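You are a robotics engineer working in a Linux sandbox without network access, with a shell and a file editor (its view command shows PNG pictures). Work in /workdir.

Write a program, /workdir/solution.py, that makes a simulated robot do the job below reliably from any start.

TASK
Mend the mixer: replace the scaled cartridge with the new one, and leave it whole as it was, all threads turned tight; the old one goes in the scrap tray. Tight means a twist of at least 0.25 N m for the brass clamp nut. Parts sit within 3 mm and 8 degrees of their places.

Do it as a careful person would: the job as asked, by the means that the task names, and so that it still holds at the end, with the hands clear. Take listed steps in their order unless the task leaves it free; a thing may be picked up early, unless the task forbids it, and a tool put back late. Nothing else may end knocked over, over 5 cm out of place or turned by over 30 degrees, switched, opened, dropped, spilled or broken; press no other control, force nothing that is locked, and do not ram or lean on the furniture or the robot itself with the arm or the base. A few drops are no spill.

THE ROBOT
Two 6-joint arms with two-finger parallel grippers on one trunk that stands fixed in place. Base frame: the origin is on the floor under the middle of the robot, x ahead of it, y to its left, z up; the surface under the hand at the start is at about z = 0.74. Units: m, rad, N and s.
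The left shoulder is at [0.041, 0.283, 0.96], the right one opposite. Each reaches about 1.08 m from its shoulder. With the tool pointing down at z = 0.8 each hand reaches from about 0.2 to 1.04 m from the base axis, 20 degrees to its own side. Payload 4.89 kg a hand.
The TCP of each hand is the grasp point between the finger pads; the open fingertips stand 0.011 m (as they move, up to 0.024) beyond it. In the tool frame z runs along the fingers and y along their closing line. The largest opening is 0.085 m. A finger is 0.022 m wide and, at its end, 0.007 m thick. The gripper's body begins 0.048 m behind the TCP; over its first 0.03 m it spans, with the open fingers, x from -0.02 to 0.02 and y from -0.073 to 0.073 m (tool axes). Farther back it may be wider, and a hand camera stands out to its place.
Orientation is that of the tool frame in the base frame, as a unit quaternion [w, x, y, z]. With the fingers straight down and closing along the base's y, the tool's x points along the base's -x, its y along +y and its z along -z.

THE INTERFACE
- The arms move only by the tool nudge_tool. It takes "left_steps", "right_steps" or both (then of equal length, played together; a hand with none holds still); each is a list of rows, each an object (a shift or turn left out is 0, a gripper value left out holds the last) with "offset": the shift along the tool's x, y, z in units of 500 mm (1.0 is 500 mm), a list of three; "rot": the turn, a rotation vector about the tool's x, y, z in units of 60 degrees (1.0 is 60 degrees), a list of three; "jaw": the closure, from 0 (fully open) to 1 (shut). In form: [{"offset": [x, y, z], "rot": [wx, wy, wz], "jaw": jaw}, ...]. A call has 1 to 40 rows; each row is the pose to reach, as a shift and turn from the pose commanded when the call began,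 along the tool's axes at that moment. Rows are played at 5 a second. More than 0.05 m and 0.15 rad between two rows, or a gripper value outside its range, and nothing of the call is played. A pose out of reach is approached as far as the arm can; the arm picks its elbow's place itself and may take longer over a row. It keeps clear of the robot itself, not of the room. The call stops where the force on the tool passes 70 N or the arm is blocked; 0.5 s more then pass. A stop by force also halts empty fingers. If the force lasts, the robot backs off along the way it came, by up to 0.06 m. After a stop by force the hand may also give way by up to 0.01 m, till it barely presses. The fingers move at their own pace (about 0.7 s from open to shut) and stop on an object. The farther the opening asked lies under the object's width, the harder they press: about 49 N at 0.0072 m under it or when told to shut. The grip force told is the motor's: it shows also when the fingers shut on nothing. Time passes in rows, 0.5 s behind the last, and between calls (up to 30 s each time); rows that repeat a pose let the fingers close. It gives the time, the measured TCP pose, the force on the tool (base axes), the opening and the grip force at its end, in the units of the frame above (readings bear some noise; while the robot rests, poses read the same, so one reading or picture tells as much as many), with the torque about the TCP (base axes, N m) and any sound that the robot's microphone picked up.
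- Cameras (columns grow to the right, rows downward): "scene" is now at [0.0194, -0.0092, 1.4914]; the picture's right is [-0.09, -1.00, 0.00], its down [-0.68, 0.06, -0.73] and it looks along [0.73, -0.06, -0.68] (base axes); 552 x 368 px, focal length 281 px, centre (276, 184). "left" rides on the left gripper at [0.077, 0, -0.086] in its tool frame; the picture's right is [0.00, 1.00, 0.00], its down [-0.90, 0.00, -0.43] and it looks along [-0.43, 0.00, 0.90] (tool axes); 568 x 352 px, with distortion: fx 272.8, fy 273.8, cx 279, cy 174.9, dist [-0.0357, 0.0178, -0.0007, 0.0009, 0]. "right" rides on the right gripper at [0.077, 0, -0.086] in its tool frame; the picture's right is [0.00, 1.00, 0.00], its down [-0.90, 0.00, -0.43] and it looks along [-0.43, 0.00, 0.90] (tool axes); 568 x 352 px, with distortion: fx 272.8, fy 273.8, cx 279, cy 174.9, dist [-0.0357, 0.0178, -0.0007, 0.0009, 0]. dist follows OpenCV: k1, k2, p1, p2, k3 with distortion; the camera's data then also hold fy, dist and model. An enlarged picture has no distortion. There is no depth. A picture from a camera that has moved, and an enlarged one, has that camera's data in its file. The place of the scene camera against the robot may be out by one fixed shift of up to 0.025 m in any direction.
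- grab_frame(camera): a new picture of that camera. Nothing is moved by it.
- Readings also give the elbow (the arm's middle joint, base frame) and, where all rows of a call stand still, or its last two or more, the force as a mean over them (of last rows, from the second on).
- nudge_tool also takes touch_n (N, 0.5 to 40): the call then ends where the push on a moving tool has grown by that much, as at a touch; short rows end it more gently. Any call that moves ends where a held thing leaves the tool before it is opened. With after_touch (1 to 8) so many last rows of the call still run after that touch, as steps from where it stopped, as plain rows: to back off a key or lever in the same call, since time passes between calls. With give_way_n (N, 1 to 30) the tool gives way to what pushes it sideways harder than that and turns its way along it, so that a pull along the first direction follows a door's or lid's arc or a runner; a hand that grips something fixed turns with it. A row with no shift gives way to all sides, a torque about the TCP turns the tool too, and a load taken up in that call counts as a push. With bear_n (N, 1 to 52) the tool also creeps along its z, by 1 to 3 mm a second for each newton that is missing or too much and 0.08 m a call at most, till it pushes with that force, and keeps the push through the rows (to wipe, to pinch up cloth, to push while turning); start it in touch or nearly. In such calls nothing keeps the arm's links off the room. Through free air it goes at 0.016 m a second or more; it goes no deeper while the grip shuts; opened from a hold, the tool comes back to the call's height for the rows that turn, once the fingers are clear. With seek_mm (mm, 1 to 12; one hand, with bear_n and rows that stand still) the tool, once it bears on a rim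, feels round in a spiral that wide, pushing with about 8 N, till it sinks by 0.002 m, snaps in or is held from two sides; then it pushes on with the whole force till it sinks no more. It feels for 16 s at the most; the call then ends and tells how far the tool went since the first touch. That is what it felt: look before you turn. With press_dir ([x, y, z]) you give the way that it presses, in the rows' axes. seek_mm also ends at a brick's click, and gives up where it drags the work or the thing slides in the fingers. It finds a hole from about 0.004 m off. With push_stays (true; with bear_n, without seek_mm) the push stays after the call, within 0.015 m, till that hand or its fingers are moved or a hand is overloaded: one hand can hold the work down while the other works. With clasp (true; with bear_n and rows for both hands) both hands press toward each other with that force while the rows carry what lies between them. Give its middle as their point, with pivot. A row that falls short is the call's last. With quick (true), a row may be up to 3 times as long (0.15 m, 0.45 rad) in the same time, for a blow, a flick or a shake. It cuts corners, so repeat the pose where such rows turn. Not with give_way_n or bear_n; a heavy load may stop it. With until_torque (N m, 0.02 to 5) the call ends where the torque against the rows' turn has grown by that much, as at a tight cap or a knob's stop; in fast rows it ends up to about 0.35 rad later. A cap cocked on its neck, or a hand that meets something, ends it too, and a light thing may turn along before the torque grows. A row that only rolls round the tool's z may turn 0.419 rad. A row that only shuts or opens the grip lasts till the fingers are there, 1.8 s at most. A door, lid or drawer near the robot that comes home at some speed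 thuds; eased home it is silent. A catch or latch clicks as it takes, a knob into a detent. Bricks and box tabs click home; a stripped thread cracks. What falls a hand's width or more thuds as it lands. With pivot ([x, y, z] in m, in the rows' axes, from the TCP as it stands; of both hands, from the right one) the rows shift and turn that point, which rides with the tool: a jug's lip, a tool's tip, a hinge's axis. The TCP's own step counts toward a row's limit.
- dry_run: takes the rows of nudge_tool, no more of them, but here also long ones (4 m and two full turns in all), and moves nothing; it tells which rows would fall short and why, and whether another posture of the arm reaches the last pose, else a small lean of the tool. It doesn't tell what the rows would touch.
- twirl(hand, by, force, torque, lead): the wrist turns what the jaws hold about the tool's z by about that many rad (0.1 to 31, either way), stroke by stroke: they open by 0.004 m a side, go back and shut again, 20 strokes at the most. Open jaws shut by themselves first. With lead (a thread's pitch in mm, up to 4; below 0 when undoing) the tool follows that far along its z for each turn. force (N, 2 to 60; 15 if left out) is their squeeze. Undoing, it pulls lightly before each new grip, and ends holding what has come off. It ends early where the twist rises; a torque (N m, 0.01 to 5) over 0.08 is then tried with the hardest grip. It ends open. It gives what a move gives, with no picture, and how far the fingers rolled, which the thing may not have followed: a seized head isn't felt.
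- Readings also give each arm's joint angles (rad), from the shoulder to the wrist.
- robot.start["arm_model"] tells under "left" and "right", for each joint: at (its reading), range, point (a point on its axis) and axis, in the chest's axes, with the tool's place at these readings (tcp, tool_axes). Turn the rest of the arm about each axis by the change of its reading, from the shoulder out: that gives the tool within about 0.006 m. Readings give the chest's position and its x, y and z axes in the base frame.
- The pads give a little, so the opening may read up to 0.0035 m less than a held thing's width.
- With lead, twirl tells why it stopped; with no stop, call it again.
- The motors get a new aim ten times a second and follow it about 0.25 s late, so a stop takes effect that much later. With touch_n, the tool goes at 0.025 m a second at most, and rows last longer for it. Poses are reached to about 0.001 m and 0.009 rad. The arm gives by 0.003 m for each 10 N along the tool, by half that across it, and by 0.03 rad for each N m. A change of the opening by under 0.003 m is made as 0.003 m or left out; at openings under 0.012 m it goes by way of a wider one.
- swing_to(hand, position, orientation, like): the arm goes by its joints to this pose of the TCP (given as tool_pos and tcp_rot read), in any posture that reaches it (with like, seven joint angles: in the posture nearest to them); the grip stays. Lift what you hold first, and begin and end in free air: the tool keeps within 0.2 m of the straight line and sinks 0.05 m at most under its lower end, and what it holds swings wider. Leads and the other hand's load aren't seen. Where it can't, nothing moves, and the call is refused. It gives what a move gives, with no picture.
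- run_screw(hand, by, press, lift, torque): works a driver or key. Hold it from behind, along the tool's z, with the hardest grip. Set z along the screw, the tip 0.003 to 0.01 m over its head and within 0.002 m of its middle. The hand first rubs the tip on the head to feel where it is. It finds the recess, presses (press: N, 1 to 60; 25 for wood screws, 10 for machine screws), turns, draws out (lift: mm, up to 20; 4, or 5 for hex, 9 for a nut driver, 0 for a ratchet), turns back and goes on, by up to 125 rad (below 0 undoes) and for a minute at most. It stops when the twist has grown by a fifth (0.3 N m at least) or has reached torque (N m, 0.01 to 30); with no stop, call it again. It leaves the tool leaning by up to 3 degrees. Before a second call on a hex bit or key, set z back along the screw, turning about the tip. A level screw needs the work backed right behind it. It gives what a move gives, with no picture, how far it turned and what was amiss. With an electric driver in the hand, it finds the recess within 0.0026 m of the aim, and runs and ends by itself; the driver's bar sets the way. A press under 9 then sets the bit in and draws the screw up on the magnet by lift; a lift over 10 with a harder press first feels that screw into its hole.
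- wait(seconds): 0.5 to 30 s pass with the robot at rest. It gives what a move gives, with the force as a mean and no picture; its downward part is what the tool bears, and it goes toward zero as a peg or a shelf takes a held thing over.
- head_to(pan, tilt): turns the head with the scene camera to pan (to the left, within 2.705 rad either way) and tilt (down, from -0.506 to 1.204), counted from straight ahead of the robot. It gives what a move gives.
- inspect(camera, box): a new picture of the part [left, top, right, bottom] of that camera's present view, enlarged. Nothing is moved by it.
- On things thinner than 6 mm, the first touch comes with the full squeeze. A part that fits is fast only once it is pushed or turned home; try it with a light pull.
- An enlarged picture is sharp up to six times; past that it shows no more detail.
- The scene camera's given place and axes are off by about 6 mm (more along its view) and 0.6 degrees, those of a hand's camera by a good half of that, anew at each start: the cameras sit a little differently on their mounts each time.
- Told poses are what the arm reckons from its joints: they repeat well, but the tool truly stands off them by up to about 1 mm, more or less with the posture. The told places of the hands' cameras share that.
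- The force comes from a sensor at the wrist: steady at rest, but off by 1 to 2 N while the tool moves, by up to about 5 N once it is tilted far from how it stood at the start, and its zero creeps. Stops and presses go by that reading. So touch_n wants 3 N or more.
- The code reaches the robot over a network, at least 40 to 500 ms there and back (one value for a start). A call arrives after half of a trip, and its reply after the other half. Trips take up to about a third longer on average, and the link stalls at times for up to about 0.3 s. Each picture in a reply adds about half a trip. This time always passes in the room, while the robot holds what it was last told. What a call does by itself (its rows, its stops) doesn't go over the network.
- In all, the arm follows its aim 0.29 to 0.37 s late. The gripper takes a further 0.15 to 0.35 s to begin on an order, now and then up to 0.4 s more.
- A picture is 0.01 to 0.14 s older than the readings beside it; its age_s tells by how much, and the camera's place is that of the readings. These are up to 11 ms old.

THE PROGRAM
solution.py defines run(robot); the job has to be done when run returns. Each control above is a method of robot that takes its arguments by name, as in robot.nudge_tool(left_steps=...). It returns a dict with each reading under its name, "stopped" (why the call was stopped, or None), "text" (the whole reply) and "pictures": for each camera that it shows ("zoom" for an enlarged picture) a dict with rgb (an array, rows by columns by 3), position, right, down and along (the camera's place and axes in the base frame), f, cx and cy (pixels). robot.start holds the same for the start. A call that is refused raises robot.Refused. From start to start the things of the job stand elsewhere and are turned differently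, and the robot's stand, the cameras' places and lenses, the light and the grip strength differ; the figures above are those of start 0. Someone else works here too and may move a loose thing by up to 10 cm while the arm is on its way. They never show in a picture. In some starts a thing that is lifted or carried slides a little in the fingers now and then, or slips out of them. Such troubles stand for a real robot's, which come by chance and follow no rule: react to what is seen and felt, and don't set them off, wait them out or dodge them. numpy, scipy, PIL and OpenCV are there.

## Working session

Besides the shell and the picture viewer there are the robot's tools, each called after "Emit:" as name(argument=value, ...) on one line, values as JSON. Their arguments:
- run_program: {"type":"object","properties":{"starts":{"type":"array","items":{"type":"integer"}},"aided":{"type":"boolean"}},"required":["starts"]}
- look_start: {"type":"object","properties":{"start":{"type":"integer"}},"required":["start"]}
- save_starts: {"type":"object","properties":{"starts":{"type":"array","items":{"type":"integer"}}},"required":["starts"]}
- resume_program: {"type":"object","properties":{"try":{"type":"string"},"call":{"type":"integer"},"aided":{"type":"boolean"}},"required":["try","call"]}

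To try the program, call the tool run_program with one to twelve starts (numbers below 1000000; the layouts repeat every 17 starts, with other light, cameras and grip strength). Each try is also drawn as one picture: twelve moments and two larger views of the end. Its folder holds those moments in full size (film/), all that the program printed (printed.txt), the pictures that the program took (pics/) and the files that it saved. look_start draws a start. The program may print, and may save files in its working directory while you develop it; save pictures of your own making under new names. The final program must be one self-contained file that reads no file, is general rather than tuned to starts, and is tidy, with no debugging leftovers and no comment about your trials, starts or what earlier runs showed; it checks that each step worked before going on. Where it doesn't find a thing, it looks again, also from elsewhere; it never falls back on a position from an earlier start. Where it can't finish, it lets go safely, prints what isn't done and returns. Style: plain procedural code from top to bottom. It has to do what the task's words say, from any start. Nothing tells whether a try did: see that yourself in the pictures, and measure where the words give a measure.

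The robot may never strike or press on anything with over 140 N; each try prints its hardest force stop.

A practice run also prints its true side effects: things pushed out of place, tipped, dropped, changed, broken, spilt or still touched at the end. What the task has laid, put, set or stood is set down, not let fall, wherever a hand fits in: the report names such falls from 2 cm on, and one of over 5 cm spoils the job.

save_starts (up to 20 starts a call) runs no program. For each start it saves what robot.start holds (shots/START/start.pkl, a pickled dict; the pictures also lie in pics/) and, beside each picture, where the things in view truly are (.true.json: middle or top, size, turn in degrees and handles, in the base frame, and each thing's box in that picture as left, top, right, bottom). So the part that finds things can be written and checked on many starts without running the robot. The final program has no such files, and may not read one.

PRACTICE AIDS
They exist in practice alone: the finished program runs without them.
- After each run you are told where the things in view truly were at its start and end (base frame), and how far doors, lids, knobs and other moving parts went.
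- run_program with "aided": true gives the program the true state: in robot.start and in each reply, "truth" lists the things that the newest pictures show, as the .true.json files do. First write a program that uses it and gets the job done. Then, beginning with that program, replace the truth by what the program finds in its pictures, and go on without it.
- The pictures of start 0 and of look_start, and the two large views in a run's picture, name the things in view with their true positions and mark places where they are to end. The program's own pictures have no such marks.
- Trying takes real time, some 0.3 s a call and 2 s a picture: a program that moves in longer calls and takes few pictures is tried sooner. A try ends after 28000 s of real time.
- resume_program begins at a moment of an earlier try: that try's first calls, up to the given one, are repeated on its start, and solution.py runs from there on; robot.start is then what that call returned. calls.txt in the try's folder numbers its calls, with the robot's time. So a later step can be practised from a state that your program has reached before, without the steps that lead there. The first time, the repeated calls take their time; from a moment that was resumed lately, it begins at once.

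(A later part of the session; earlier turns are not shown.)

```bash
cd /workdir && cat dev/p0_head.py dev/p1_geom.py dev/p2_vis.py
```

```text
"""Replace the scaled cartridge of a mixer tap.

The right hand strips the mixer (lever, dome, nut) and builds it up again; the left hand
carries the old cartridge to the scrap tray.  Things are found by fitting their outlines
to the pictures of the hand cameras.  Poses are 4 x 4 matrices in the base frame.  A part's
frame has its origin in the middle of its underside, z up its axis, and its key or handle
toward -x.
"""
import itertools
import re

import cv2
import numpy as np
from scipy.optimize import least_squares
from scipy.spatial.transform import Rotation

TABLE = 0.74
UP = np.array([0.0, 0.0, 1.0])
SHOULDER = {"left": np.array([0.06, 0.42, 0.96]), "right": np.array([0.06, -0.42, 0.96])}
LEVER, DOME, NUT, NEW, OLD = "lever", "dome cover", "clamp nut", "new cartridge", "old cartridge"

# Shapes in mm: a turned profile (radius, height) and bars (x0, x1, half width, z0, z1, rise at x0).
CARTRIDGE = ([(0, 0), (17.1, 0), (17.1, 35), (11, 35), (11, 42), (0, 42)],
             [(-4.4, 4.4, 4.4, 42, 65.5, 0), (-20.8, -17, 3.5, 3.5, 14.8, 0)])
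SHAPES = {
    LEVER: ([(0, 0), (23, 0), (23, 22.9), (17.7, 28.3), (0, 28.3)], [(-88, -20, 8, 17, 25.3, 10.3)]),
    DOME: ([(26.6, 0), (28.6, 0), (28.6, 35.8), (24.7, 42), (13.4, 42), (13.4, 39.3), (26.6, 35)], []),
    NUT: ([(22.2, 0), (24.4, 0), (24.4, 32), (12.3, 32), (12.3, 28), (22.2, 28)], []),
    NEW: CARTRIDGE,
    OLD: CARTRIDGE,
}
DOTS = np.array([[0, 0.006, 0.0282], [0, -0.006, 0.0282]])

# Width between the fingers, height of the grip over the underside, and height of the underside on the mixer.
WIDTH = {LEVER: 0.046, DOME: 0.058, NUT: 0.051, NEW: 0.035, OLD: 0.035}
GRIP = {LEVER: 0.0235, DOME: 0.027, NUT: 0.024, NEW: 0.044, OLD: 0.045}
SEAT = {LEVER: 0.123, DOME: 0.080, NUT: 0.085, NEW: 0.078, OLD: 0.078}
# Height at which a part's underside begins to meet the mixer, and how far above its seat it may stop when it goes on well.
ENTRY = {LEVER: 0.144, DOME: 0.118, NUT: 0.114, NEW: 0.094}
PLAY = {LEVER: 0.012, DOME: 0.012, NUT: 0.013, NEW: 0.0145}
# Shifts and turns with which a part is offered to its seat, one after the other.
DITHER = [(0, 0, 0), (0, 0, 0), (0.001, 0, 0.04), (-0.001, 0, -0.04), (0, 0.001, -0.04), (0, -0.001, 0.04)]
HOVER = 0.182       # height of the hand over the mixer's foot where a held part clears the stem
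PITCH = 0.002       # of the nut's thread
STROKE = 4.2        # turn of the wrist for each grip on the nut
TIGHT = 0.5         # twist for the nut, N m
OPEN = 0.085
FOUND = {LEVER: 0.42, DOME: 0.38, NUT: 0.42, NEW: 0.42, OLD: 0.38}      # least score of an outline that counts as seen

world = {}


class Setback(Exception):
    """A step went wrong in a way that another attempt may mend."""


class GiveUp(Exception):
    """The job can't be finished."""


# ---------------------------------------------------------------- geometry

def wrap(angle):
    return (angle + np.pi) % (2 * np.pi) - np.pi


def direction(yaw):
    return np.array([np.cos(yaw), np.sin(yaw), 0.0])


def frame(position, yaw=0.0, pitch=0.0, spin=0.0):
    pose = np.eye(4)
    pose[:3, :3] = Rotation.from_euler("ZYZ", [yaw, pitch, spin]).as_matrix()
    pose[:3, 3] = position
    return pose


def carry_over(pose, points):
    return np.asarray(points) @ pose[:3, :3].T + pose[:3, 3]


def shifted(pose, offset):
    return frame(offset) @ pose


def twisted(pose, point, twist):
    """The pose shifted by twist[:3] and turned by the rotation vector twist[3:] about a point."""
    motion = np.eye(4)
    motion[:3, :3] = Rotation.from_rotvec(twist[3:]).as_matrix()
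    motion[:3, 3] = point - motion[:3, :3] @ point + twist[:3]
    return motion @ pose


def yaw_of(pose):
    return np.arctan2(-pose[0, 1], pose[1, 1])


def lean_of(pose):
    return np.arccos(np.clip(pose[2, 2], -1, 1))


def apart(a, b):
    return np.hypot(a[0] - b[0], a[1] - b[1])


# ---------------------------------------------------------------- part models

def build_model(profile, bars):
    """Edge points with tangents, straight walls and a solid cross-section of a part."""
    profile, bars = np.array(profile) / 1000, np.array(bars).reshape(-1, 6) / 1000
    points, tangents = [], []
    for radius, z in profile[profile[:, 0] > 0]:
        a = np.linspace(0, 2 * np.pi, int(radius * 2500), endpoint=False)
        points.append(np.c_[radius * np.cos(a), radius * np.sin(a), z + 0 * a])
        tangents.append(np.c_[-np.sin(a), np.cos(a), 0 * a])
    for x0, x1, half, z0, z1, rise in bars:
        corners = np.array([[x, y, z + rise * (x == x0)] for x in (x0, x1) for y in (-half, half) for z in (z0, z1)])
        for i, j in [(i, i | bit) for i in range(8) for bit in (1, 2, 4) if not i & bit]:
            edge = corners[j] - corners[i]
            count = max(2, int(np.linalg.norm(edge) ** 0.5 * 55))
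            points.append(corners[i] + np.outer((np.arange(count) + 0.5) / count, edge))
            tangents.append(np.tile(edge / np.linalg.norm(edge), (count, 1)))
    section = np.zeros((500, 500), np.uint8)
    both_sides = np.r_[profile, profile * [-1, 1]].reshape(2, -1, 2)
    for side in both_sides:
        cv2.fillPoly(section, [np.round(side * 5000 + [250, 20]).astype(np.int32)], 1)
    radius = profile[:, 0].max()
    wall = profile[profile[:, 0] == radius, 1]
    return dict(points=np.vstack(points), tangents=np.vstack(tangents), bars=bars, radius=radius,
                wall=np.arange(wall.min() + 0.001, wall.max(), 0.0025), height=profile[:, 1].max(),
                section=cv2.erode(section, np.ones((5, 5), np.uint8)) > 0)


MODELS = {name: build_model(*shape) for name, shape in SHAPES.items()}


def middle(name, pose):
    return carry_over(pose, UP * MODELS[name]["wall"].mean())


def outline(name, pose, eye):
    """The edge points of a part that are seen from the eye, and their tangents."""
    model = MODELS[name]
    eye = carry_over(np.linalg.inv(pose), eye)
    points, tangents = model["points"], model["tangents"]
    if np.hypot(*eye[:2]) > model["radius"]:
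        spread = np.arccos(model["radius"] / np.hypot(*eye[:2]))
        for angle in np.arctan2(eye[1], eye[0]) + np.array([spread, -spread]):
            points = np.r_[points, direction(angle) * model["radius"] + np.outer(model["wall"], UP)]
            tangents = np.r_[tangents, np.tile(UP, (len(model["wall"]), 1))]
    rays = (eye - points) / np.linalg.norm(eye - points, axis=1, keepdims=True)
    x, y, z = (points[:, None] + rays[:, None] * np.geomspace(0.001, 0.07, 36)[:, None]).T
    hidden = model["section"][np.clip(z * 5000 + 20.5, 0, 499).astype(int),
                              np.clip(np.hypot(x, y) * 5000 + 250.5, 0, 499).astype(int)]
    for x0, x1, half, z0, z1, rise in model["bars"]:
        level = z - rise * (x1 - x) / (x1 - x0)
        hidden |= np.minimum.reduce([x - x0, x1 - x, half - abs(y), level - z0, z1 - level]) > 0.0002
    seen = ~hidden.any(0)
    return carry_over(pose, points[seen]), tangents[seen] @ pose[:3, :3].T


# ---------------------------------------------------------------- pictures

def project(view, points):
    local = (np.asarray(points) - view["pose"][:3, 3]) @ view["pose"][:3, :3]
    return view["centre"] + view["f"] * local[..., :2] / np.maximum(local[..., 2:], 0.005)


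def unproject(view, pixels, z):
    """Where the rays through these pixels meet the level z."""
    flat = (np.asarray(pixels, float) - view["centre"]) / view["f"]
    rays = np.concatenate([flat, np.ones_like(flat[..., :1])], -1) @ view["pose"][:3, :3].T
    return view["pose"][:3, 3] + rays * (z - view["pose"][2, 3]) / np.minimum(rays[..., 2:], -0.02)


def sample(image, pixels):
    """Bilinear samples of an image; zero outside it."""
    grid = np.asarray(pixels, np.float32).reshape(len(pixels), -1, 2)
    return cv2.remap(image, grid, None, cv2.INTER_LINEAR).reshape(np.shape(pixels)[:-1] + image.shape[2:])


def camera_of(picture, correction):
    pose = np.eye(4)
    pose[:3, :3] = Rotation.from_matrix(np.c_[picture["right"], picture["down"], picture["along"]]).as_matrix()
    pose[:3, 3] = picture["position"]
    return dict(pose=pose @ twisted(np.eye(4), np.zeros(3), correction), f=picture["f"],
                centre=np.array([picture["cx"], picture["cy"]]))


def make_view(picture, grey, correction, tool, gap):
    """A picture with its camera, colours against the table's grey, edges, and what the fingers leave free."""
    view = camera_of(picture, correction)
    colour = np.log(cv2.GaussianBlur(picture["rgb"] * np.float32(1) / np.float32(grey), (0, 0), 1.0) + 0.1)
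    view["red"], view["blue"] = colour[..., 0] - colour[..., 1], colour[..., 2] - colour[..., 0]
    view["light"] = colour.mean(2)
    gx, gy = cv2.Sobel(colour, -1, 1, 0, scale=0.125), cv2.Sobel(colour, -1, 0, 1, scale=0.125)
    power = (gx ** 2 + gy ** 2).sum(2)
    view["edges"] = np.dstack([(gx ** 2 - gy ** 2).sum(2), (2 * gx * gy).sum(2)])
    view["floor"] = 10 * np.percentile(power, 30) + 1e-4
    view["ridges"] = view["edges"] / (power + view["floor"])[..., None]
    view["free"] = np.ones(power.shape, np.float32)
    for side in (-1, 1):
        for half, outer, near, far in ((0.012, 0.009, -0.03, 0.023), (0.02, 0.04, -0.085, -0.017)):
            box = [[x, side * (gap / 2 + y), z] for x in (-half, half) for y in (-0.0005, outer) for z in (near, far)]
            cv2.fillConvexPoly(view["free"], cv2.convexHull(project(view, carry_over(tool, box)).astype(np.int32)), 0)
    return view


def image_outline(view, name, pose):
    """The part's outline in the picture: its points, pixels, normals, and the share not hidden or cut off."""
    points, tangents = outline(name, pose, view["pose"][:3, 3])
    pixels = project(view, points)
    along = project(view, points + tangents * 1e-4) - pixels
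    normals = along[:, ::-1] * [1, -1] / (np.linalg.norm(along, axis=1, keepdims=True) + 1e-9)
    free = sample(view["free"], pixels) > 0.99
    return points[free], pixels[free], normals[free], free.mean()


def agreement(edges, pixels, normals):
    """How strongly edges run across the normals at these pixels (points by places by 2)."""
    doubled = np.c_[normals[:, 0] ** 2 - normals[:, 1] ** 2, 2 * normals[:, 0] * normals[:, 1]]
    return np.einsum("ijk,ik->ij", sample(edges, pixels), doubled)


def slide(view, name, pose, reach):
    """Slide the outline over the picture; gives the best score and the pose shifted level to that place."""
    _, pixels, normals, share = image_outline(view, name, pose)
    if share < 0.3:
        return -1.0, pose
    centre = middle(name, pose)
    span = reach * view["f"] / np.linalg.norm(centre - view["pose"][:3, 3])
    steps = np.linspace(-span, span, 2 * int(min(span / 2, 14)) + 3)
    shifts = np.dstack(np.meshgrid(steps, steps)).reshape(-1, 2)
    scores = agreement(view["ridges"], pixels[::2, None] + shifts, normals[::2]).mean(0)
    place = unproject(view, project(view, centre) + shifts[scores.argmax()], centre[2])
    return scores.max(), shifted(pose, place - centre)


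def refine(view, name, pose, freedom, axes):
    """Draw the outline onto the nearest edges; freedom is how far it may shift and turn along the axes."""
    start, pivot, twist = pose, middle(name, pose), np.zeros(6)
    basis = np.kron(np.eye(2), axes) * freedom
    for reach in (8, 6, 5, 4, 3, 3, 2, 2):
        points, pixels, normals, share = image_outline(view, name, pose)
        if share < 0.3:
            return -1.0, pose
        steps = np.arange(-reach - 1, reach + 1.1, 0.5)
        power = agreement(view["edges"], pixels[:, None] + normals[:, None] * steps[:, None], normals)
        strength = np.sqrt(np.maximum(power, 0) / view["floor"])
        peaks = (strength[:, 2:-2] >= np.maximum(strength[:, :-4], strength[:, 4:])) * strength[:, 2:-2]
        best = (np.sqrt(peaks) * np.exp(-0.7 * (steps[2:-2] / reach) ** 2)).argmax(1)
        rows = np.arange(len(best))
        before, top, after = (strength[rows, best + k] for k in (0, 2, 4))
        miss = steps[best + 2] + np.clip((after - before) / (4 * top - 2 * before - 2 * after + 1e-6), -1, 1)
        trust = peaks[rows, best] ** 2 / (peaks[rows, best] ** 2 + 2)
        motions = [basis[:3, k] + np.cross(basis[3:, k], points - pivot) for k in range(6)]
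        slopes = np.array([((project(view, points + m * 1e-3) - pixels) * normals).sum(1) for m in motions]).T * 1e3
        step = np.zeros(6)
        for scale in (reach, reach / 2, reach / 3):
            weight = 0.3 * trust / (1 + ((miss - slopes @ step) / scale) ** 2) ** 2
            step = np.linalg.solve(slopes.T * weight @ slopes + np.eye(6), slopes.T @ (weight * miss) - twist)
        twist += step
        pose = twisted(start, pivot, basis @ twist)
    return np.mean(trust * np.exp(-0.5 * (miss / 1.2) ** 2)), pose


def fit(view, name, guesses, reach, freedom, axes=np.eye(3), tries=3):
    """The best score and pose of a part, starting from several guesses."""
    ranked = sorted((slide(view, name, guess, reach) for guess in guesses), key=lambda found: -found[0])
    return max((refine(view, name, pose, freedom, axes) for _, pose in ranked[:tries]), key=lambda found: found[0])


def blobs(mask, least):
    """The patches of a mask that have at least this many pixels, each as an array of its pixels."""
    count, labels, stats, _ = cv2.connectedComponentsWithStats(mask.astype(np.uint8))
    return [np.argwhere(labels == k)[:, ::-1] for k in range(1, count) if stats[k, 4] >= least]


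def find_dots(view, z):
    """Pixels of each red and blue pair that has the size of the lever's two dots, if it lies at height z."""
    spots = []
    for channel in (view["red"], view["blue"]):
        spots.append([])
        for blob in blobs(channel > 0.3, 5):
            strength = channel[blob[:, 1], blob[:, 0]]
            weight = np.clip(strength / strength.max() * 4 - 1.5, 0, 1)
            place = weight @ blob / weight.sum()
            corner, *sides = unproject(view, place + [[0, 0], [1, 0], [0, 1]], z)
            area = weight.sum() * np.linalg.norm(np.cross(*(sides - corner)))
            if 8e-6 < area < 6e-5:
                spots[-1].append((place, corner))
    return [np.array([red, blue]) for red, p in spots[0] for blue, q in spots[1] if 0.0085 < apart(p, q) < 0.016]
```

```bash
cd /workdir && cat dev/p3_plan.py dev/p4_motion.py
```

```text
# ---------------------------------------------------------------- reach and room

def hand_frame(position, yaw, tilt=0.0):
    """Fingers down and the camera behind them as seen along yaw; tilt swings the fingertips forward."""
    return frame(position, yaw, np.pi - tilt)


def tilt_of(tool):
    return np.arctan2(tool[:3, 2] @ direction(yaw_of(tool)), -tool[2, 2])


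def backed(tool, distance):
    return shifted(tool, -distance * tool[:3, 2])


def heading(hand, tool):
    """The direction of the arm's plane; the wrist rolls almost half a turn either way from it."""
    x, y, _ = backed(tool, 0.242)[:3, 3] - SHOULDER[hand]
    return np.arctan2(y, x) + np.sign(SHOULDER[hand][1]) * np.arcsin(min(0.1333 / np.hypot(x, y), 1))


def wrist_points(hand, tool):
    """The crossings of the three wrist joints, from the tool toward the forearm."""
    across = direction(heading(hand, tool) + np.pi / 2)
    link = np.cross(tool[:3, 2], across)
    outer = backed(tool, 0.242)[:3, 3]
    inner = outer - 0.0997 * link / np.linalg.norm(link)
    return np.array([outer, inner, inner + np.sign(SHOULDER[hand][1]) * 0.1333 * across])


def reaches(hand, tool, spare=0.0005):
    outer, inner, forearm = wrist_points(hand, tool)
    rolled = np.arccos(np.clip(tool[:3, 0] @ (inner - outer) / 0.0997, -1, 1))
    return rolled < 3.0 and 0.25 < apart(forearm, SHOULDER[hand]) and \
        np.linalg.norm(forearm - SHOULDER[hand]) < 0.8169 - spare


def hand_spheres(gap):
    """The gripper and its camera as spheres (x, y, z, radius) in the tool frame."""
    tip = np.interp(gap, [0.03, 0.06, OPEN], [0.023, 0.02, 0.012]) - 0.004
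    spheres = [(0, 0, -0.07, 0.024), (0, 0, -0.115, 0.042), (0, 0, -0.17, 0.045)]
    for side in (-1, 1):
        spheres += [(x, side * (gap / 2 + 0.004), z, 0.004) for x in (-0.007, 0, 0.007) for z in (tip, 0.004, -0.01)]
        spheres += [(0, side * (gap / 2 + 0.012), -0.03, 0.013), (0, side * (gap / 4 + 0.033), -0.06, 0.02),
                    (0.077, side * 0.015, -0.1, 0.022)]
    return np.array(spheres)


def part_blocks(name, pose):
    """A part as blocks: (pose of the middle, half sizes, whether it is round)."""
    model = MODELS[name]
    blocks = [(pose @ frame(UP * model["height"] / 2), [WIDTH[name] / 2, 0, model["height"] / 2], True)]
    for x0, x1, half, z0, z1, rise in model["bars"]:
        slope = np.arctan2(rise, x1 - x0)
        blocks.append((pose @ frame([(x0 + x1) / 2, 0, (z0 + z1 + rise) / 2], 0, slope),
                       [(x1 - x0) / 2, half, (z1 - z0) / 2], False))
    return blocks


def room_blocks():
    blocks = list(world["fixtures"].values())
    for name, pose in world["places"].items():
        blocks += part_blocks(name, pose)
    return blocks


def distances(points, blocks):
    """Distance of each point from the nearest block."""
    nearest = np.full(len(points), 1.0)
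    for pose, half, is_round in blocks:
        local = abs((points - pose[:3, 3]) @ pose[:3, :3])
        over = np.c_[np.hypot(local[:, 0], local[:, 1]) - half[0], local[:, 2] - half[2]] if is_round else local - half
        nearest = np.minimum(nearest, np.linalg.norm(np.maximum(over, 0), axis=1) + np.minimum(over.max(1), 0))
    return nearest


def clearance(hand, tools, gap, load=None):
    """How far the hand stays from the things on the table, and above the table, along these poses."""
    spheres = hand_spheres(gap)
    if load is not None:
        name, grasp = load
        spheres = np.r_[spheres, np.pad(carry_over(grasp, MODELS[name]["points"][::4]), [(0, 0), (0, 1)])]
    points = np.vstack([np.r_[carry_over(tool, spheres[:, :3]), wrist_points(hand, tool)] for tool in tools])
    radii = np.tile(np.r_[spheres[:, 3], 0.065, 0.065, 0.065], len(tools))
    return (distances(points, room_blocks()) - radii).min(), (points[:, 2] - radii).min() - TABLE


def line(hand, start, goal, step):
    """Tool poses along a straight line; the wrist goes round the way that its range allows."""
    yaws = [heading(hand, tool) + wrap(yaw_of(tool) - heading(hand, tool)) for tool in (start, goal)]
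    first, last = np.r_[start[:3, 3], yaws[0], tilt_of(start)], np.r_[goal[:3, 3], yaws[1], tilt_of(goal)]
    change = last - first
    count = int(max(np.linalg.norm(change[:3]) / step, (np.linalg.norm(change[3:]) + 0.02) / 0.12)) + 1
    return [hand_frame(p[:3], p[3], p[4]) for p in np.linspace(first, last, count + 1)[1:]]


def route(hand, start, goal, gap, load):
    """Way points up, across and down that keep clear of everything, or None."""
    ends = clearance(hand, [start, goal], gap, load)[0]
    above = 0.075 if apart(start[:3, 3], goal[:3, 3]) > 0.03 else 0.01
    for margin in (0.02, 0.005):
        for level in np.arange(TABLE + 0.04, TABLE + 0.42, 0.01):
            a, b = (shifted(tool, UP * max(level - tool[2, 3], 0)) for tool in (start, goal))
            across = [a] + line(hand, a, b, 0.015)
            aside, height = clearance(hand, across, gap, load)
            if aside < margin or height < above:
                continue
            upright = line(hand, start, a, 0.015) + line(hand, b, goal, 0.015)
            if all(reaches(hand, tool) for tool in across[1:] + upright[-1:]) and \
                    clearance(hand, upright, gap, load)[0] > min(ends, 0.005) - 0.002:
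                return [a, b, goal]
    return None


# ---------------------------------------------------------------- moving

def tool_pose(hand):
    w, x, y, z = world["reading"][hand + "_tcp_rot"]
    pose = frame(world["reading"][hand + "_tool_pos"])
    pose[:3, :3] = Rotation.from_quat([x, y, z, w]).as_matrix()
    return pose


def opening(hand):
    return world["reading"][hand + "_grip_width"]


def lifting_force(hand):
    """The upward force on the tool, against its reading in free air."""
    return world["reading"][hand + "_contact_force"][2] - world["rest_force"]


def play(hand, steps, gap=None, **options):
    """Play poses given in the tool's present frame; tells whether a touch or a torque ended them."""
    rows = [{"offset": (step[:3, 3] / 0.5).tolist(),
             "rot": (Rotation.from_matrix(step[:3, :3]).as_rotvec() * 3 / np.pi).tolist()} for step in steps]
    if gap is not None:
        for row in rows:
            row["jaw"] = float(np.clip(1 - gap / OPEN, 0, 1))
    try:
        reply = world["reading"] = world["robot"].nudge_tool(**{hand + "_steps": rows}, **options)
    except world["robot"].Refused as refusal:
        raise Setback(f"a move was refused: {refusal}")
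    for text in reply["text"].splitlines():
        if text.startswith("heard"):
            world["sounds"] += re.findall("snap|pop", text)
    stopped = reply["stopped"] or ""
    if world["load"] and ("left the tool" in stopped or opening(hand) < WIDTH[world["load"][0]] - 0.008):
        name, grasp = world["load"]
        world["load"], world["lost_at"][name] = None, (tool_pose(hand) @ grasp)[:3, 3]
        raise Setback(f"the {name} slipped out of the fingers")
    if stopped and not (options and "asked" in stopped):
        raise Setback(stopped)
    return bool(stopped)


def move(hand, goal, step=0.03, gap=None, **options):
    """Go straight to a pose; tells whether a touch ended the move."""
    while True:
        start = tool_pose(hand)
        poses = line(hand, start, goal, step)
        turning = abs(wrap(yaw_of(poses[0]) - yaw_of(start))) * len(poses) > 2.2
        batch = poses[:min(len(poses) // 2 + 1, 20) if turning else 40]
        touched = play(hand, [np.linalg.inv(start) @ pose for pose in batch], gap, **options)
        if touched or len(batch) == len(poses):
            return touched


def settle(hand, goal):
    """Take out what is left of the error after a long move."""
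    for _ in range(2):
        error = np.linalg.inv(tool_pose(hand)) @ goal
        if np.linalg.norm(error[:3, 3]) > 0.0005 or Rotation.from_matrix(error[:3, :3]).magnitude() > 0.008:
            move(hand, goal)


def travel(hand, goal, gap=None):
    """Go to a pose in free air by a way that is clear."""
    if world["busy"] != hand:
        rest(world["busy"])
        world["busy"] = hand
    points = route(hand, tool_pose(hand), goal, max(opening(hand), gap or 0), world["load"])
    if points is None:
        raise Setback(f"there is no clear way for the {hand} hand")
    for point in points:
        if not np.allclose(point, tool_pose(hand), atol=0.002):
            move(hand, point, 0.022 if world["load"] else 0.04, gap)
    if np.linalg.norm(tool_pose(hand)[:3, 3] - goal[:3, 3]) > 0.006:
        raise Setback(f"the {hand} hand didn't get to its place")


def rest(hand):
    travel(hand, hand_frame([0.5, SHOULDER[hand][1], TABLE + 0.3], 0), OPEN)


def nudge(hand, rise):
    """A small step up or down from the commanded pose, with time for the force to settle."""
    play(hand, [frame(tool_pose(hand)[2, :3] * rise)] * 3)


def close_on(hand, name, pose):
    """Grip a part that has this pose, and check its width."""
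    play(hand, [np.eye(4)], 0.0)
    if abs(opening(hand) - WIDTH[name]) > 0.0045:
        play(hand, [np.eye(4)], WIDTH[name] + 0.02)
        raise Setback(f"the fingers missed the {name}")
    grasp = np.linalg.inv(tool_pose(hand)) @ pose
    world["load"] = name, shifted(grasp, [0, -middle(name, grasp)[1], 0])
    world["grip_tilt"] = tilt_of(tool_pose(hand))
    world["places"].pop(name, None)


def let_go(hand, wider=0.02):
    name, grasp = world["load"]
    world["load"], world["places"][name] = None, tool_pose(hand) @ grasp
    play(hand, [np.eye(4)], WIDTH[name] + wider)


def held_pose(hand):
    return tool_pose(hand) @ world["load"][1]


def tool_for(pose, grasp):
    """The tool pose that puts a held part at this pose."""
    tool = pose @ np.linalg.inv(grasp)
    tool = hand_frame(tool[:3, 3], yaw_of(tool), tilt_of(tool))
    return shifted(tool, pose[:3, 3] - (tool @ grasp)[:3, 3])


def feel_down(hand, depth):
    """Lower the hand until it touches; tells whether it did."""
    world["rest_force"] = world["reading"][hand + "_contact_force"][2]
    return move(hand, shifted(tool_pose(hand), -UP * depth), 0.0025, touch_n=4)


def push_down(hand, limit):
    """Push in small steps until a snap is heard or the force is reached, then ease off."""
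    heard = len(world["sounds"])
    for _ in range(16):
        if lifting_force(hand) > limit or "snap" in world["sounds"][heard:]:
            break
        nudge(hand, -0.003)
    for _ in range(4):
        if lifting_force(hand) > 4:
            nudge(hand, min(lifting_force(hand) * 0.0004, 0.008))


def roll(hand, angle, rate=0.4, **options):
    """Turn the wrist, clockwise from above; a held nut is followed along its thread."""
    lead = PITCH / (2 * np.pi) if world["load"] else 0
    for _ in range(2):
        turns = np.linspace(0, angle / 2, int(abs(angle) / 2 / rate) + 2)[1:]
        if play(hand, [frame(UP * lead * turn, turn) for turn in turns], **options):
            return True
    return False


def hover(hand, yaw=None):
    """The upright hand over the mixer, as high as is needed and the arm reaches."""
    for extra in (0.008, 0.004, 0.002, 0):
        tool = hand_frame(on_mixer(HOVER + extra)[:3, 3], yaw_of(world["mixer"]) if yaw is None else yaw)
        if reaches(hand, tool, 0.001):
            break
    return tool
```

```bash
cd /workdir && cat dev/p5_find.py
```

```text
# ---------------------------------------------------------------- finding things

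def look(hand, point=None, half=0.05):
    """A picture from a hand's camera: the whole view, or enlarged around a point."""
    camera = world["cameras"][hand]
    tool = tool_pose(hand)
    size = camera["size"]
    box = np.r_[0, 0, size]
    if point is not None:
        lens = dict(camera["lens"], pose=tool @ camera["mount"])
        depth = (point - lens["pose"][:3, 3]) @ lens["pose"][:3, 2]
        extent = size * np.clip(half * lens["f"] / max(depth, 0.02) / size[1], 1 / 12, 1 / 2)
        centre = np.clip(project(lens, point), extent, size - extent)
        box = np.r_[centre - extent, centre + extent]
    picture = world["robot"].inspect(camera=hand, box=np.round(box).astype(int).tolist())["pictures"]["zoom"]
    return dict(make_view(picture, camera["grey"], camera["correction"], tool, opening(hand)), picture=picture)


def aim(hand, point, distance, tilt, yaw=None):
    """A tool pose from which the camera sees the point, this far away, clear of the fingers."""
    if yaw is None:
        yaw = heading(hand, hand_frame(point, 0))
    tool = hand_frame(np.zeros(3), yaw, tilt)
    return shifted(tool, point - carry_over(tool @ world["cameras"][hand]["mount"], np.array([0, -0.08, 1]) * distance))


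def on_mixer(height, turn=0.0):
    return world["mixer"] @ frame(UP * height, turn)


def note_mixer(lever):
    """Take the mixer's place from that of its lever."""
    mixer = world["mixer"] = frame(lever[:3, 3] - UP * SEAT[LEVER], yaw_of(lever))
    world["fixtures"].update(plinth=(mixer @ frame(UP * 0.01), [0.047, 0.062, 0.011], False),
                             tabs=(mixer, [0.012, 0.082, 0.006], False),
                             body=(mixer @ frame(UP * 0.04), [0.03, 0, 0.04], True),
                             collar=(mixer @ frame(UP * 0.08), [0.0215, 0, 0.014], True),
                             spout=(mixer @ frame([-0.062, 0, 0.055]), [0.065, 0.016, 0.02], False))
    for name in (LEVER, DOME, NUT, OLD):
        world["places"][name] = on_mixer(SEAT[name])


def lever_from_dots(view, dots):
    red, blue = unproject(view, dots, TABLE + SEAT[LEVER] + DOTS[0, 2])
    return frame((red + blue) / 2 - UP * DOTS[0, 2], np.arctan2(blue[0] - red[0], red[1] - blue[1]))


def find_mixer(hand):
    """Search the table tile by tile for the lever, by its two dots and its outline."""
    z = TABLE + SEAT[LEVER] + DOTS[0, 2]
    for x, y in ((0.58, -0.1), (0.5, -0.3), (0.45, 0.05), (0.7, -0.2)):
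        travel(hand, hand_frame([x, y, TABLE + 0.36], 0, 0.15), OPEN)
        wide = look(hand)
        size = world["cameras"][hand]["size"]
        for tile in sorted(itertools.product((0.5, 0.28, 0.72), (0.42, 0.17, 0.67)), key=lambda t: abs(t[0] - 0.5)):
            view = look(hand, unproject(wide, size * tile, z), 0.065)
            for dots in find_dots(view, z):
                lever = lever_from_dots(view, dots)
                if fit(view, LEVER, [lever], 0.003, np.array([0.003, 0.003, 0.005, 0.02, 0.02, 0.1]))[0] > 0.38:
                    return note_mixer(lever)
    raise GiveUp("the mixer isn't to be seen")


def find_leaflet(view):
    """Note the standing leaflet behind the mixer as an obstacle, from the straight front edge of its white face."""
    white = (view["light"] > 0.2) & (abs(view["red"]) < 0.15) & (view["free"] > 0)
    white = cv2.morphologyEx(white.astype(np.uint8), cv2.MORPH_OPEN, np.ones((3, 3)))
    x, y, _ = carry_over(np.linalg.inv(world["mixer"]), unproject(view, np.argwhere(white)[:, ::-1], TABLE)).T
    lanes = np.arange(-0.45, 0.45, 0.01)
    front = np.array([np.min(x[(abs(y - lane) < 0.005) & (x > 0.04)], initial=9) for lane in lanes])
    slope, offset = max(itertools.product(np.arange(-0.4, 0.4, 0.01), np.arange(0.04, 0.3, 0.004)),
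                        key=lambda edge: np.exp(-((front - edge[0] * lanes - edge[1]) / 0.005) ** 2).sum())
    along = lanes[abs(front - slope * lanes - offset) < 0.007]
    if len(along) >= 12:
        centre = (along.min() + along.max()) / 2
        foot = world["mixer"] @ frame([offset + slope * centre, centre, 0], -np.arctan(slope), 0.38)
        world["fixtures"]["leaflet"] = foot @ frame([0.05, 0, 0.15]), [0.053, max(np.ptp(along) / 2, 0.23), 0.15], False


def find_tray(view):
    """Note the red tray's place, if it is seen whole."""
    for blob in blobs((view["red"] > 0.6) & (view["blue"] < -0.4), 300):
        rim = unproject(view, blob, TABLE + 0.018)[:, :2]
        centre, sides, angle = cv2.minAreaRect(rim.astype(np.float32))
        if np.allclose(sorted(sides), [0.1, 0.132], atol=0.02):
            tray = world["tray"] = frame([*centre, TABLE + 0.004], np.radians(angle))
            for k in range(4):
                wall = tray @ frame(np.zeros(3), k * np.pi / 2) @ frame([sides[k % 2] / 2 - 0.004, 0, 0.007])
                world["fixtures"][f"tray wall {k}"] = wall, [0.004, sides[1 - k % 2] / 2, 0.011], False
            return True
    return False


def calibrate(hand):
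    """Find the lever's exact place and the camera's error on its mount from several views of the dots."""
    sights = []
    for tilt, back, roll in ((0.4, 0.12, 0), (0.5, 0.07, 0), (0, 0.028, -1.5), (0, 0.028, 1.5), (0, 0.028, None),
                             (0, -0.002, None)):
        top = on_mixer(SEAT[LEVER] + DOTS[0, 2])
        yaw = yaw_of(top) if roll is None else heading(hand, hand_frame(top[:3, 3], 0)) + roll
        travel(hand, backed(hand_frame(top[:3, 3], yaw, tilt), back))
        view = look(hand, top[:3, 3], 0.03 + back / 10)
        for dots in find_dots(view, top[2, 3])[:1]:
            sights.append((view["picture"], dots, 0.0005 if tilt else 0.00015))
        if len(sights) < 2:
            if not sights:
                raise Setback("the lever's dots aren't where they were seen")
            note_mixer(lever_from_dots(view, sights[0][1]))
            continue

        def misfit(guess):
            terms = [guess[:3] / 0.004, guess[3:6] / 0.007, [(guess[8] - TABLE - SEAT[LEVER]) / 0.0015]]
            points = carry_over(frame(guess[6:9], guess[9]), DOTS)
            for picture, dots, tolerance in sights:
                lens = camera_of(picture, guess[:6])
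                error = (project(lens, points) - dots) / lens["f"] * np.linalg.norm(lens["pose"][:3, 3] - points[0])
                terms += [error.mean(0) / tolerance, (error[0] - error[1]) / 0.00002]
            return np.concatenate(terms)

        lever = on_mixer(SEAT[LEVER])
        solution = least_squares(misfit, np.r_[np.zeros(6), lever[:3, 3], yaw_of(lever)], x_scale=0.001)
        world["cameras"][hand]["correction"] = solution.x[:6]
        note_mixer(frame(solution.x[6:9], solution.x[9]))
    if len(sights) < 5 or solution.cost > 150:
        raise Setback("the views of the lever don't agree")


def has_its_colour(view, name, pose):
    """Only the new cartridge is blue, and only the nut is brass."""
    model = MODELS[name]
    rim = model["points"][np.hypot(*model["points"][:, :2].T) > model["radius"] - 1e-4]
    body = np.zeros(view["free"].shape, np.uint8)
    hull = cv2.convexHull(project(view, carry_over(pose, rim[np.hypot(*rim[:, :2].T) < model["radius"] + 1e-4])).astype(np.int32))
    tint = view["blue"][(cv2.fillConvexPoly(body, hull, 1) > 0) & (view["free"] > 0)]
    return len(tint) > 0 and (np.mean(tint > 0.4) > 0.25) == (name == NEW) and (np.mean(tint < -0.8) > 0.3) == (name == NUT)


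def resting_poses(name, place, count):
    """The ways in which a part can rest at a place: upright, upside down and on its side, in several directions."""
    model = MODELS[name]
    yaws = np.linspace(0, 2 * np.pi, count, endpoint=False)
    if name == LEVER:
        ways = [(yaw, pitch, spin) for yaw in yaws for pitch, spin in ((0, 0), (np.pi + 0.1, 0), (np.pi / 2, 1.75),
                                                                       (np.pi / 2, -1.75))]
    elif name in (DOME, NUT):
        ways = [(0, 0, 0), (0, np.pi, 0)] + [(yaw, np.pi / 2, 0) for yaw in yaws]
    else:
        ways = [(yaw / 4, 0, 0) for yaw in yaws[::4]] + [(yaw, np.pi / 2, 0.7) for yaw in yaws]
    poses = []
    for way in ways:
        pose = frame(np.zeros(3), *way)
        poses.append(shifted(pose, place - np.r_[middle(name, pose)[:2], carry_over(pose, model["points"])[:, 2].min()]))
    return poses


def ground(point):
    """The point of the table, or of the mixer's plinth, under a point."""
    foot = np.r_[point[:2], TABLE + 0.01]
    return foot + UP * (0.01 if distances(foot[None], [world["fixtures"]["plinth"]])[0] < 0 else -0.01)


def examine(hand, name, pose, any_way=False):
    """Look closely at where a part should lie; its score and pose there."""
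    view = look(hand, middle(name, pose), 0.085 if name == LEVER else 0.055)
    guesses = [pose @ frame(np.zeros(3), spin) for spin in ((0, -0.4, 0.4, 0.8) if name in (NEW, OLD) else (0,))]
    if any_way:
        guesses += resting_poses(name, ground(middle(name, pose)), 24)
    freedom = np.array([0.01, 0.01, 0.003, 0.06, 0.06, 0.3])
    score, pose = fit(view, name, guesses, 0.015, freedom, tries=10 if any_way else 4)
    if lean_of(pose) < 0.12 and abs(pose[2, 3] - TABLE) < 0.006 and hand == "right":
        standing = frame([*pose[:2, 3], TABLE], yaw_of(pose))
        score, pose = fit(view, name, [standing], 0.004, freedom * [1, 1, 0.1, 0.01, 0.01, 1])
    return score * has_its_colour(view, name, pose), pose, view


def key_in_sight(view, pose):
    """Whether the new cartridge's white key stands out from its blue body where this pose has it."""
    tint = sample(view["blue"], project(view, carry_over(pose, [[-0.019, y, 0.0148] for y in (-0.002, 0, 0.002)])))
    return np.median(tint) < 0.25


def candidates(view, name):
    """The most likely poses of a part in a wide picture."""
    if name == NEW:
        hints = view["blue"] > 0.4
    elif name == NUT:
        hints = (view["blue"] < -0.8) & (view["red"] < 0.6)
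    else:
        hints = np.linalg.norm(view["ridges"], axis=2) > 0.75
    points = unproject(view, np.argwhere(hints & (view["free"] > 0))[:, ::-1], TABLE + 0.02)
    cells, counts = np.unique(np.round(points[:, :2] / 0.035), axis=0, return_counts=True)
    places = np.c_[cells * 0.035, np.full(len(cells), TABLE + 0.02)][counts > 12]
    others = [block for key, block in world["fixtures"].items() if key in ("leaflet", "body")]
    others += [block for other, pose in world["places"].items() for block in part_blocks(other, pose)]
    places = places[(distances(places, others) > 0) & (np.linalg.norm(places - world["mixer"][:3, 3], axis=1) < 0.7)]
    found = []
    for place in places:
        score, pose = max((slide(view, name, guess, 0.02) for guess in resting_poses(name, ground(place), 12)),
                          key=lambda match: match[0])
        if has_its_colour(view, name, pose) and distances(middle(name, pose)[None], others)[0] > 0.012:
            found.append((score, pose))
    best = []
    for score, pose in sorted(found, key=lambda match: -match[0]):
        if score > 0.15 and all(apart(middle(name, pose), middle(name, other)) > 0.03 for other in best):
            best.append(pose)
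    return best[:3]


def spot_in_view(hand, name, view):
    """Note the part's place, if it is to be found in this wide view."""
    found = [examine(hand, name, pose, True) for pose in candidates(view, name)]
    score, pose, _ = max(found, key=lambda match: match[0], default=(0, None, None))
    if score > FOUND[name]:
        world["places"][name] = pose
    return score > FOUND[name]


def search(name):
    """Look for a part from above where it was last, then from other sides and all over the table."""
    world["places"].pop(name, None)
    last = np.r_[world["lost_at"].get(name, world["mixer"][:3, 3])[:2], TABLE]
    grid = [carry_over(world["mixer"], [x, y, 0]) for x in (-0.22, 0.08) for y in (-0.42, -0.14, 0.14, 0.42)]
    sights = [(last, turn) for turn in (0, 1.3, -1.3)] + [(point, 0) for point in sorted(grid, key=lambda p: apart(p, last))]
    for point, turn in sights:
        options = [(hand, aim(hand, point, 0.34, tilt, heading(hand, hand_frame(point, 0)) + turn))
                   for hand in sorted(SHOULDER, key=lambda hand: apart(SHOULDER[hand], point) - 0.25 * (hand == "right"))
                   for tilt in (-0.15, 0, 0.2)]
        for hand, tool in options:
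            if reaches(hand, tool, 0.01) and clearance(hand, [tool], OPEN)[0] > 0.02:
                travel(hand, tool, OPEN)
                if spot_in_view(hand, name, look(hand)):
                    return
                break
    raise GiveUp(f"the {name} isn't to be found")


def measure_grasp(hand):
    """See how the part really sits in the fingers."""
    name, grasp = world["load"]
    tool = tool_pose(hand)
    view = look(hand, middle(name, tool @ grasp), 0.05)
    spins = (0, -0.15, 0.15, -0.3, 0.3) if len(MODELS[name]["bars"]) else (0,)
    guesses = [tool @ frame([0, 0, sunk], 0, tilt) @ grasp @ frame(np.zeros(3), spin)
               for sunk in (0, 0.007) for tilt in (0, -0.15, 0.15, -0.3, 0.3) for spin in spins]
    score, pose = fit(view, name, guesses, 0.008, np.array([0.003, 0.001, 0.003, 0.01, 0.08, 0.1]), tool[:3, :3], 6)
    if score > 0.3:
        world["load"] = name, np.linalg.inv(tool) @ pose
    return score > 0.3


def measure_on_mixer(hand, name):
    """From above the mixer: the score of a part near its seat, and its pose against that seat."""
    seat = on_mixer(SEAT[name])
    view = look(hand, middle(name, seat), 0.045)
    guesses = [shifted(seat, UP * rise) for rise in (0, 0.004, 0.008, 0.013, 0.02)]
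    score, pose = fit(view, name, guesses, 0.001, np.array([0.0005, 0.0005, 0.005, 0.02, 0.02, 0.1]), tries=5)
    return score * has_its_colour(view, name, pose), np.linalg.inv(seat) @ pose
```

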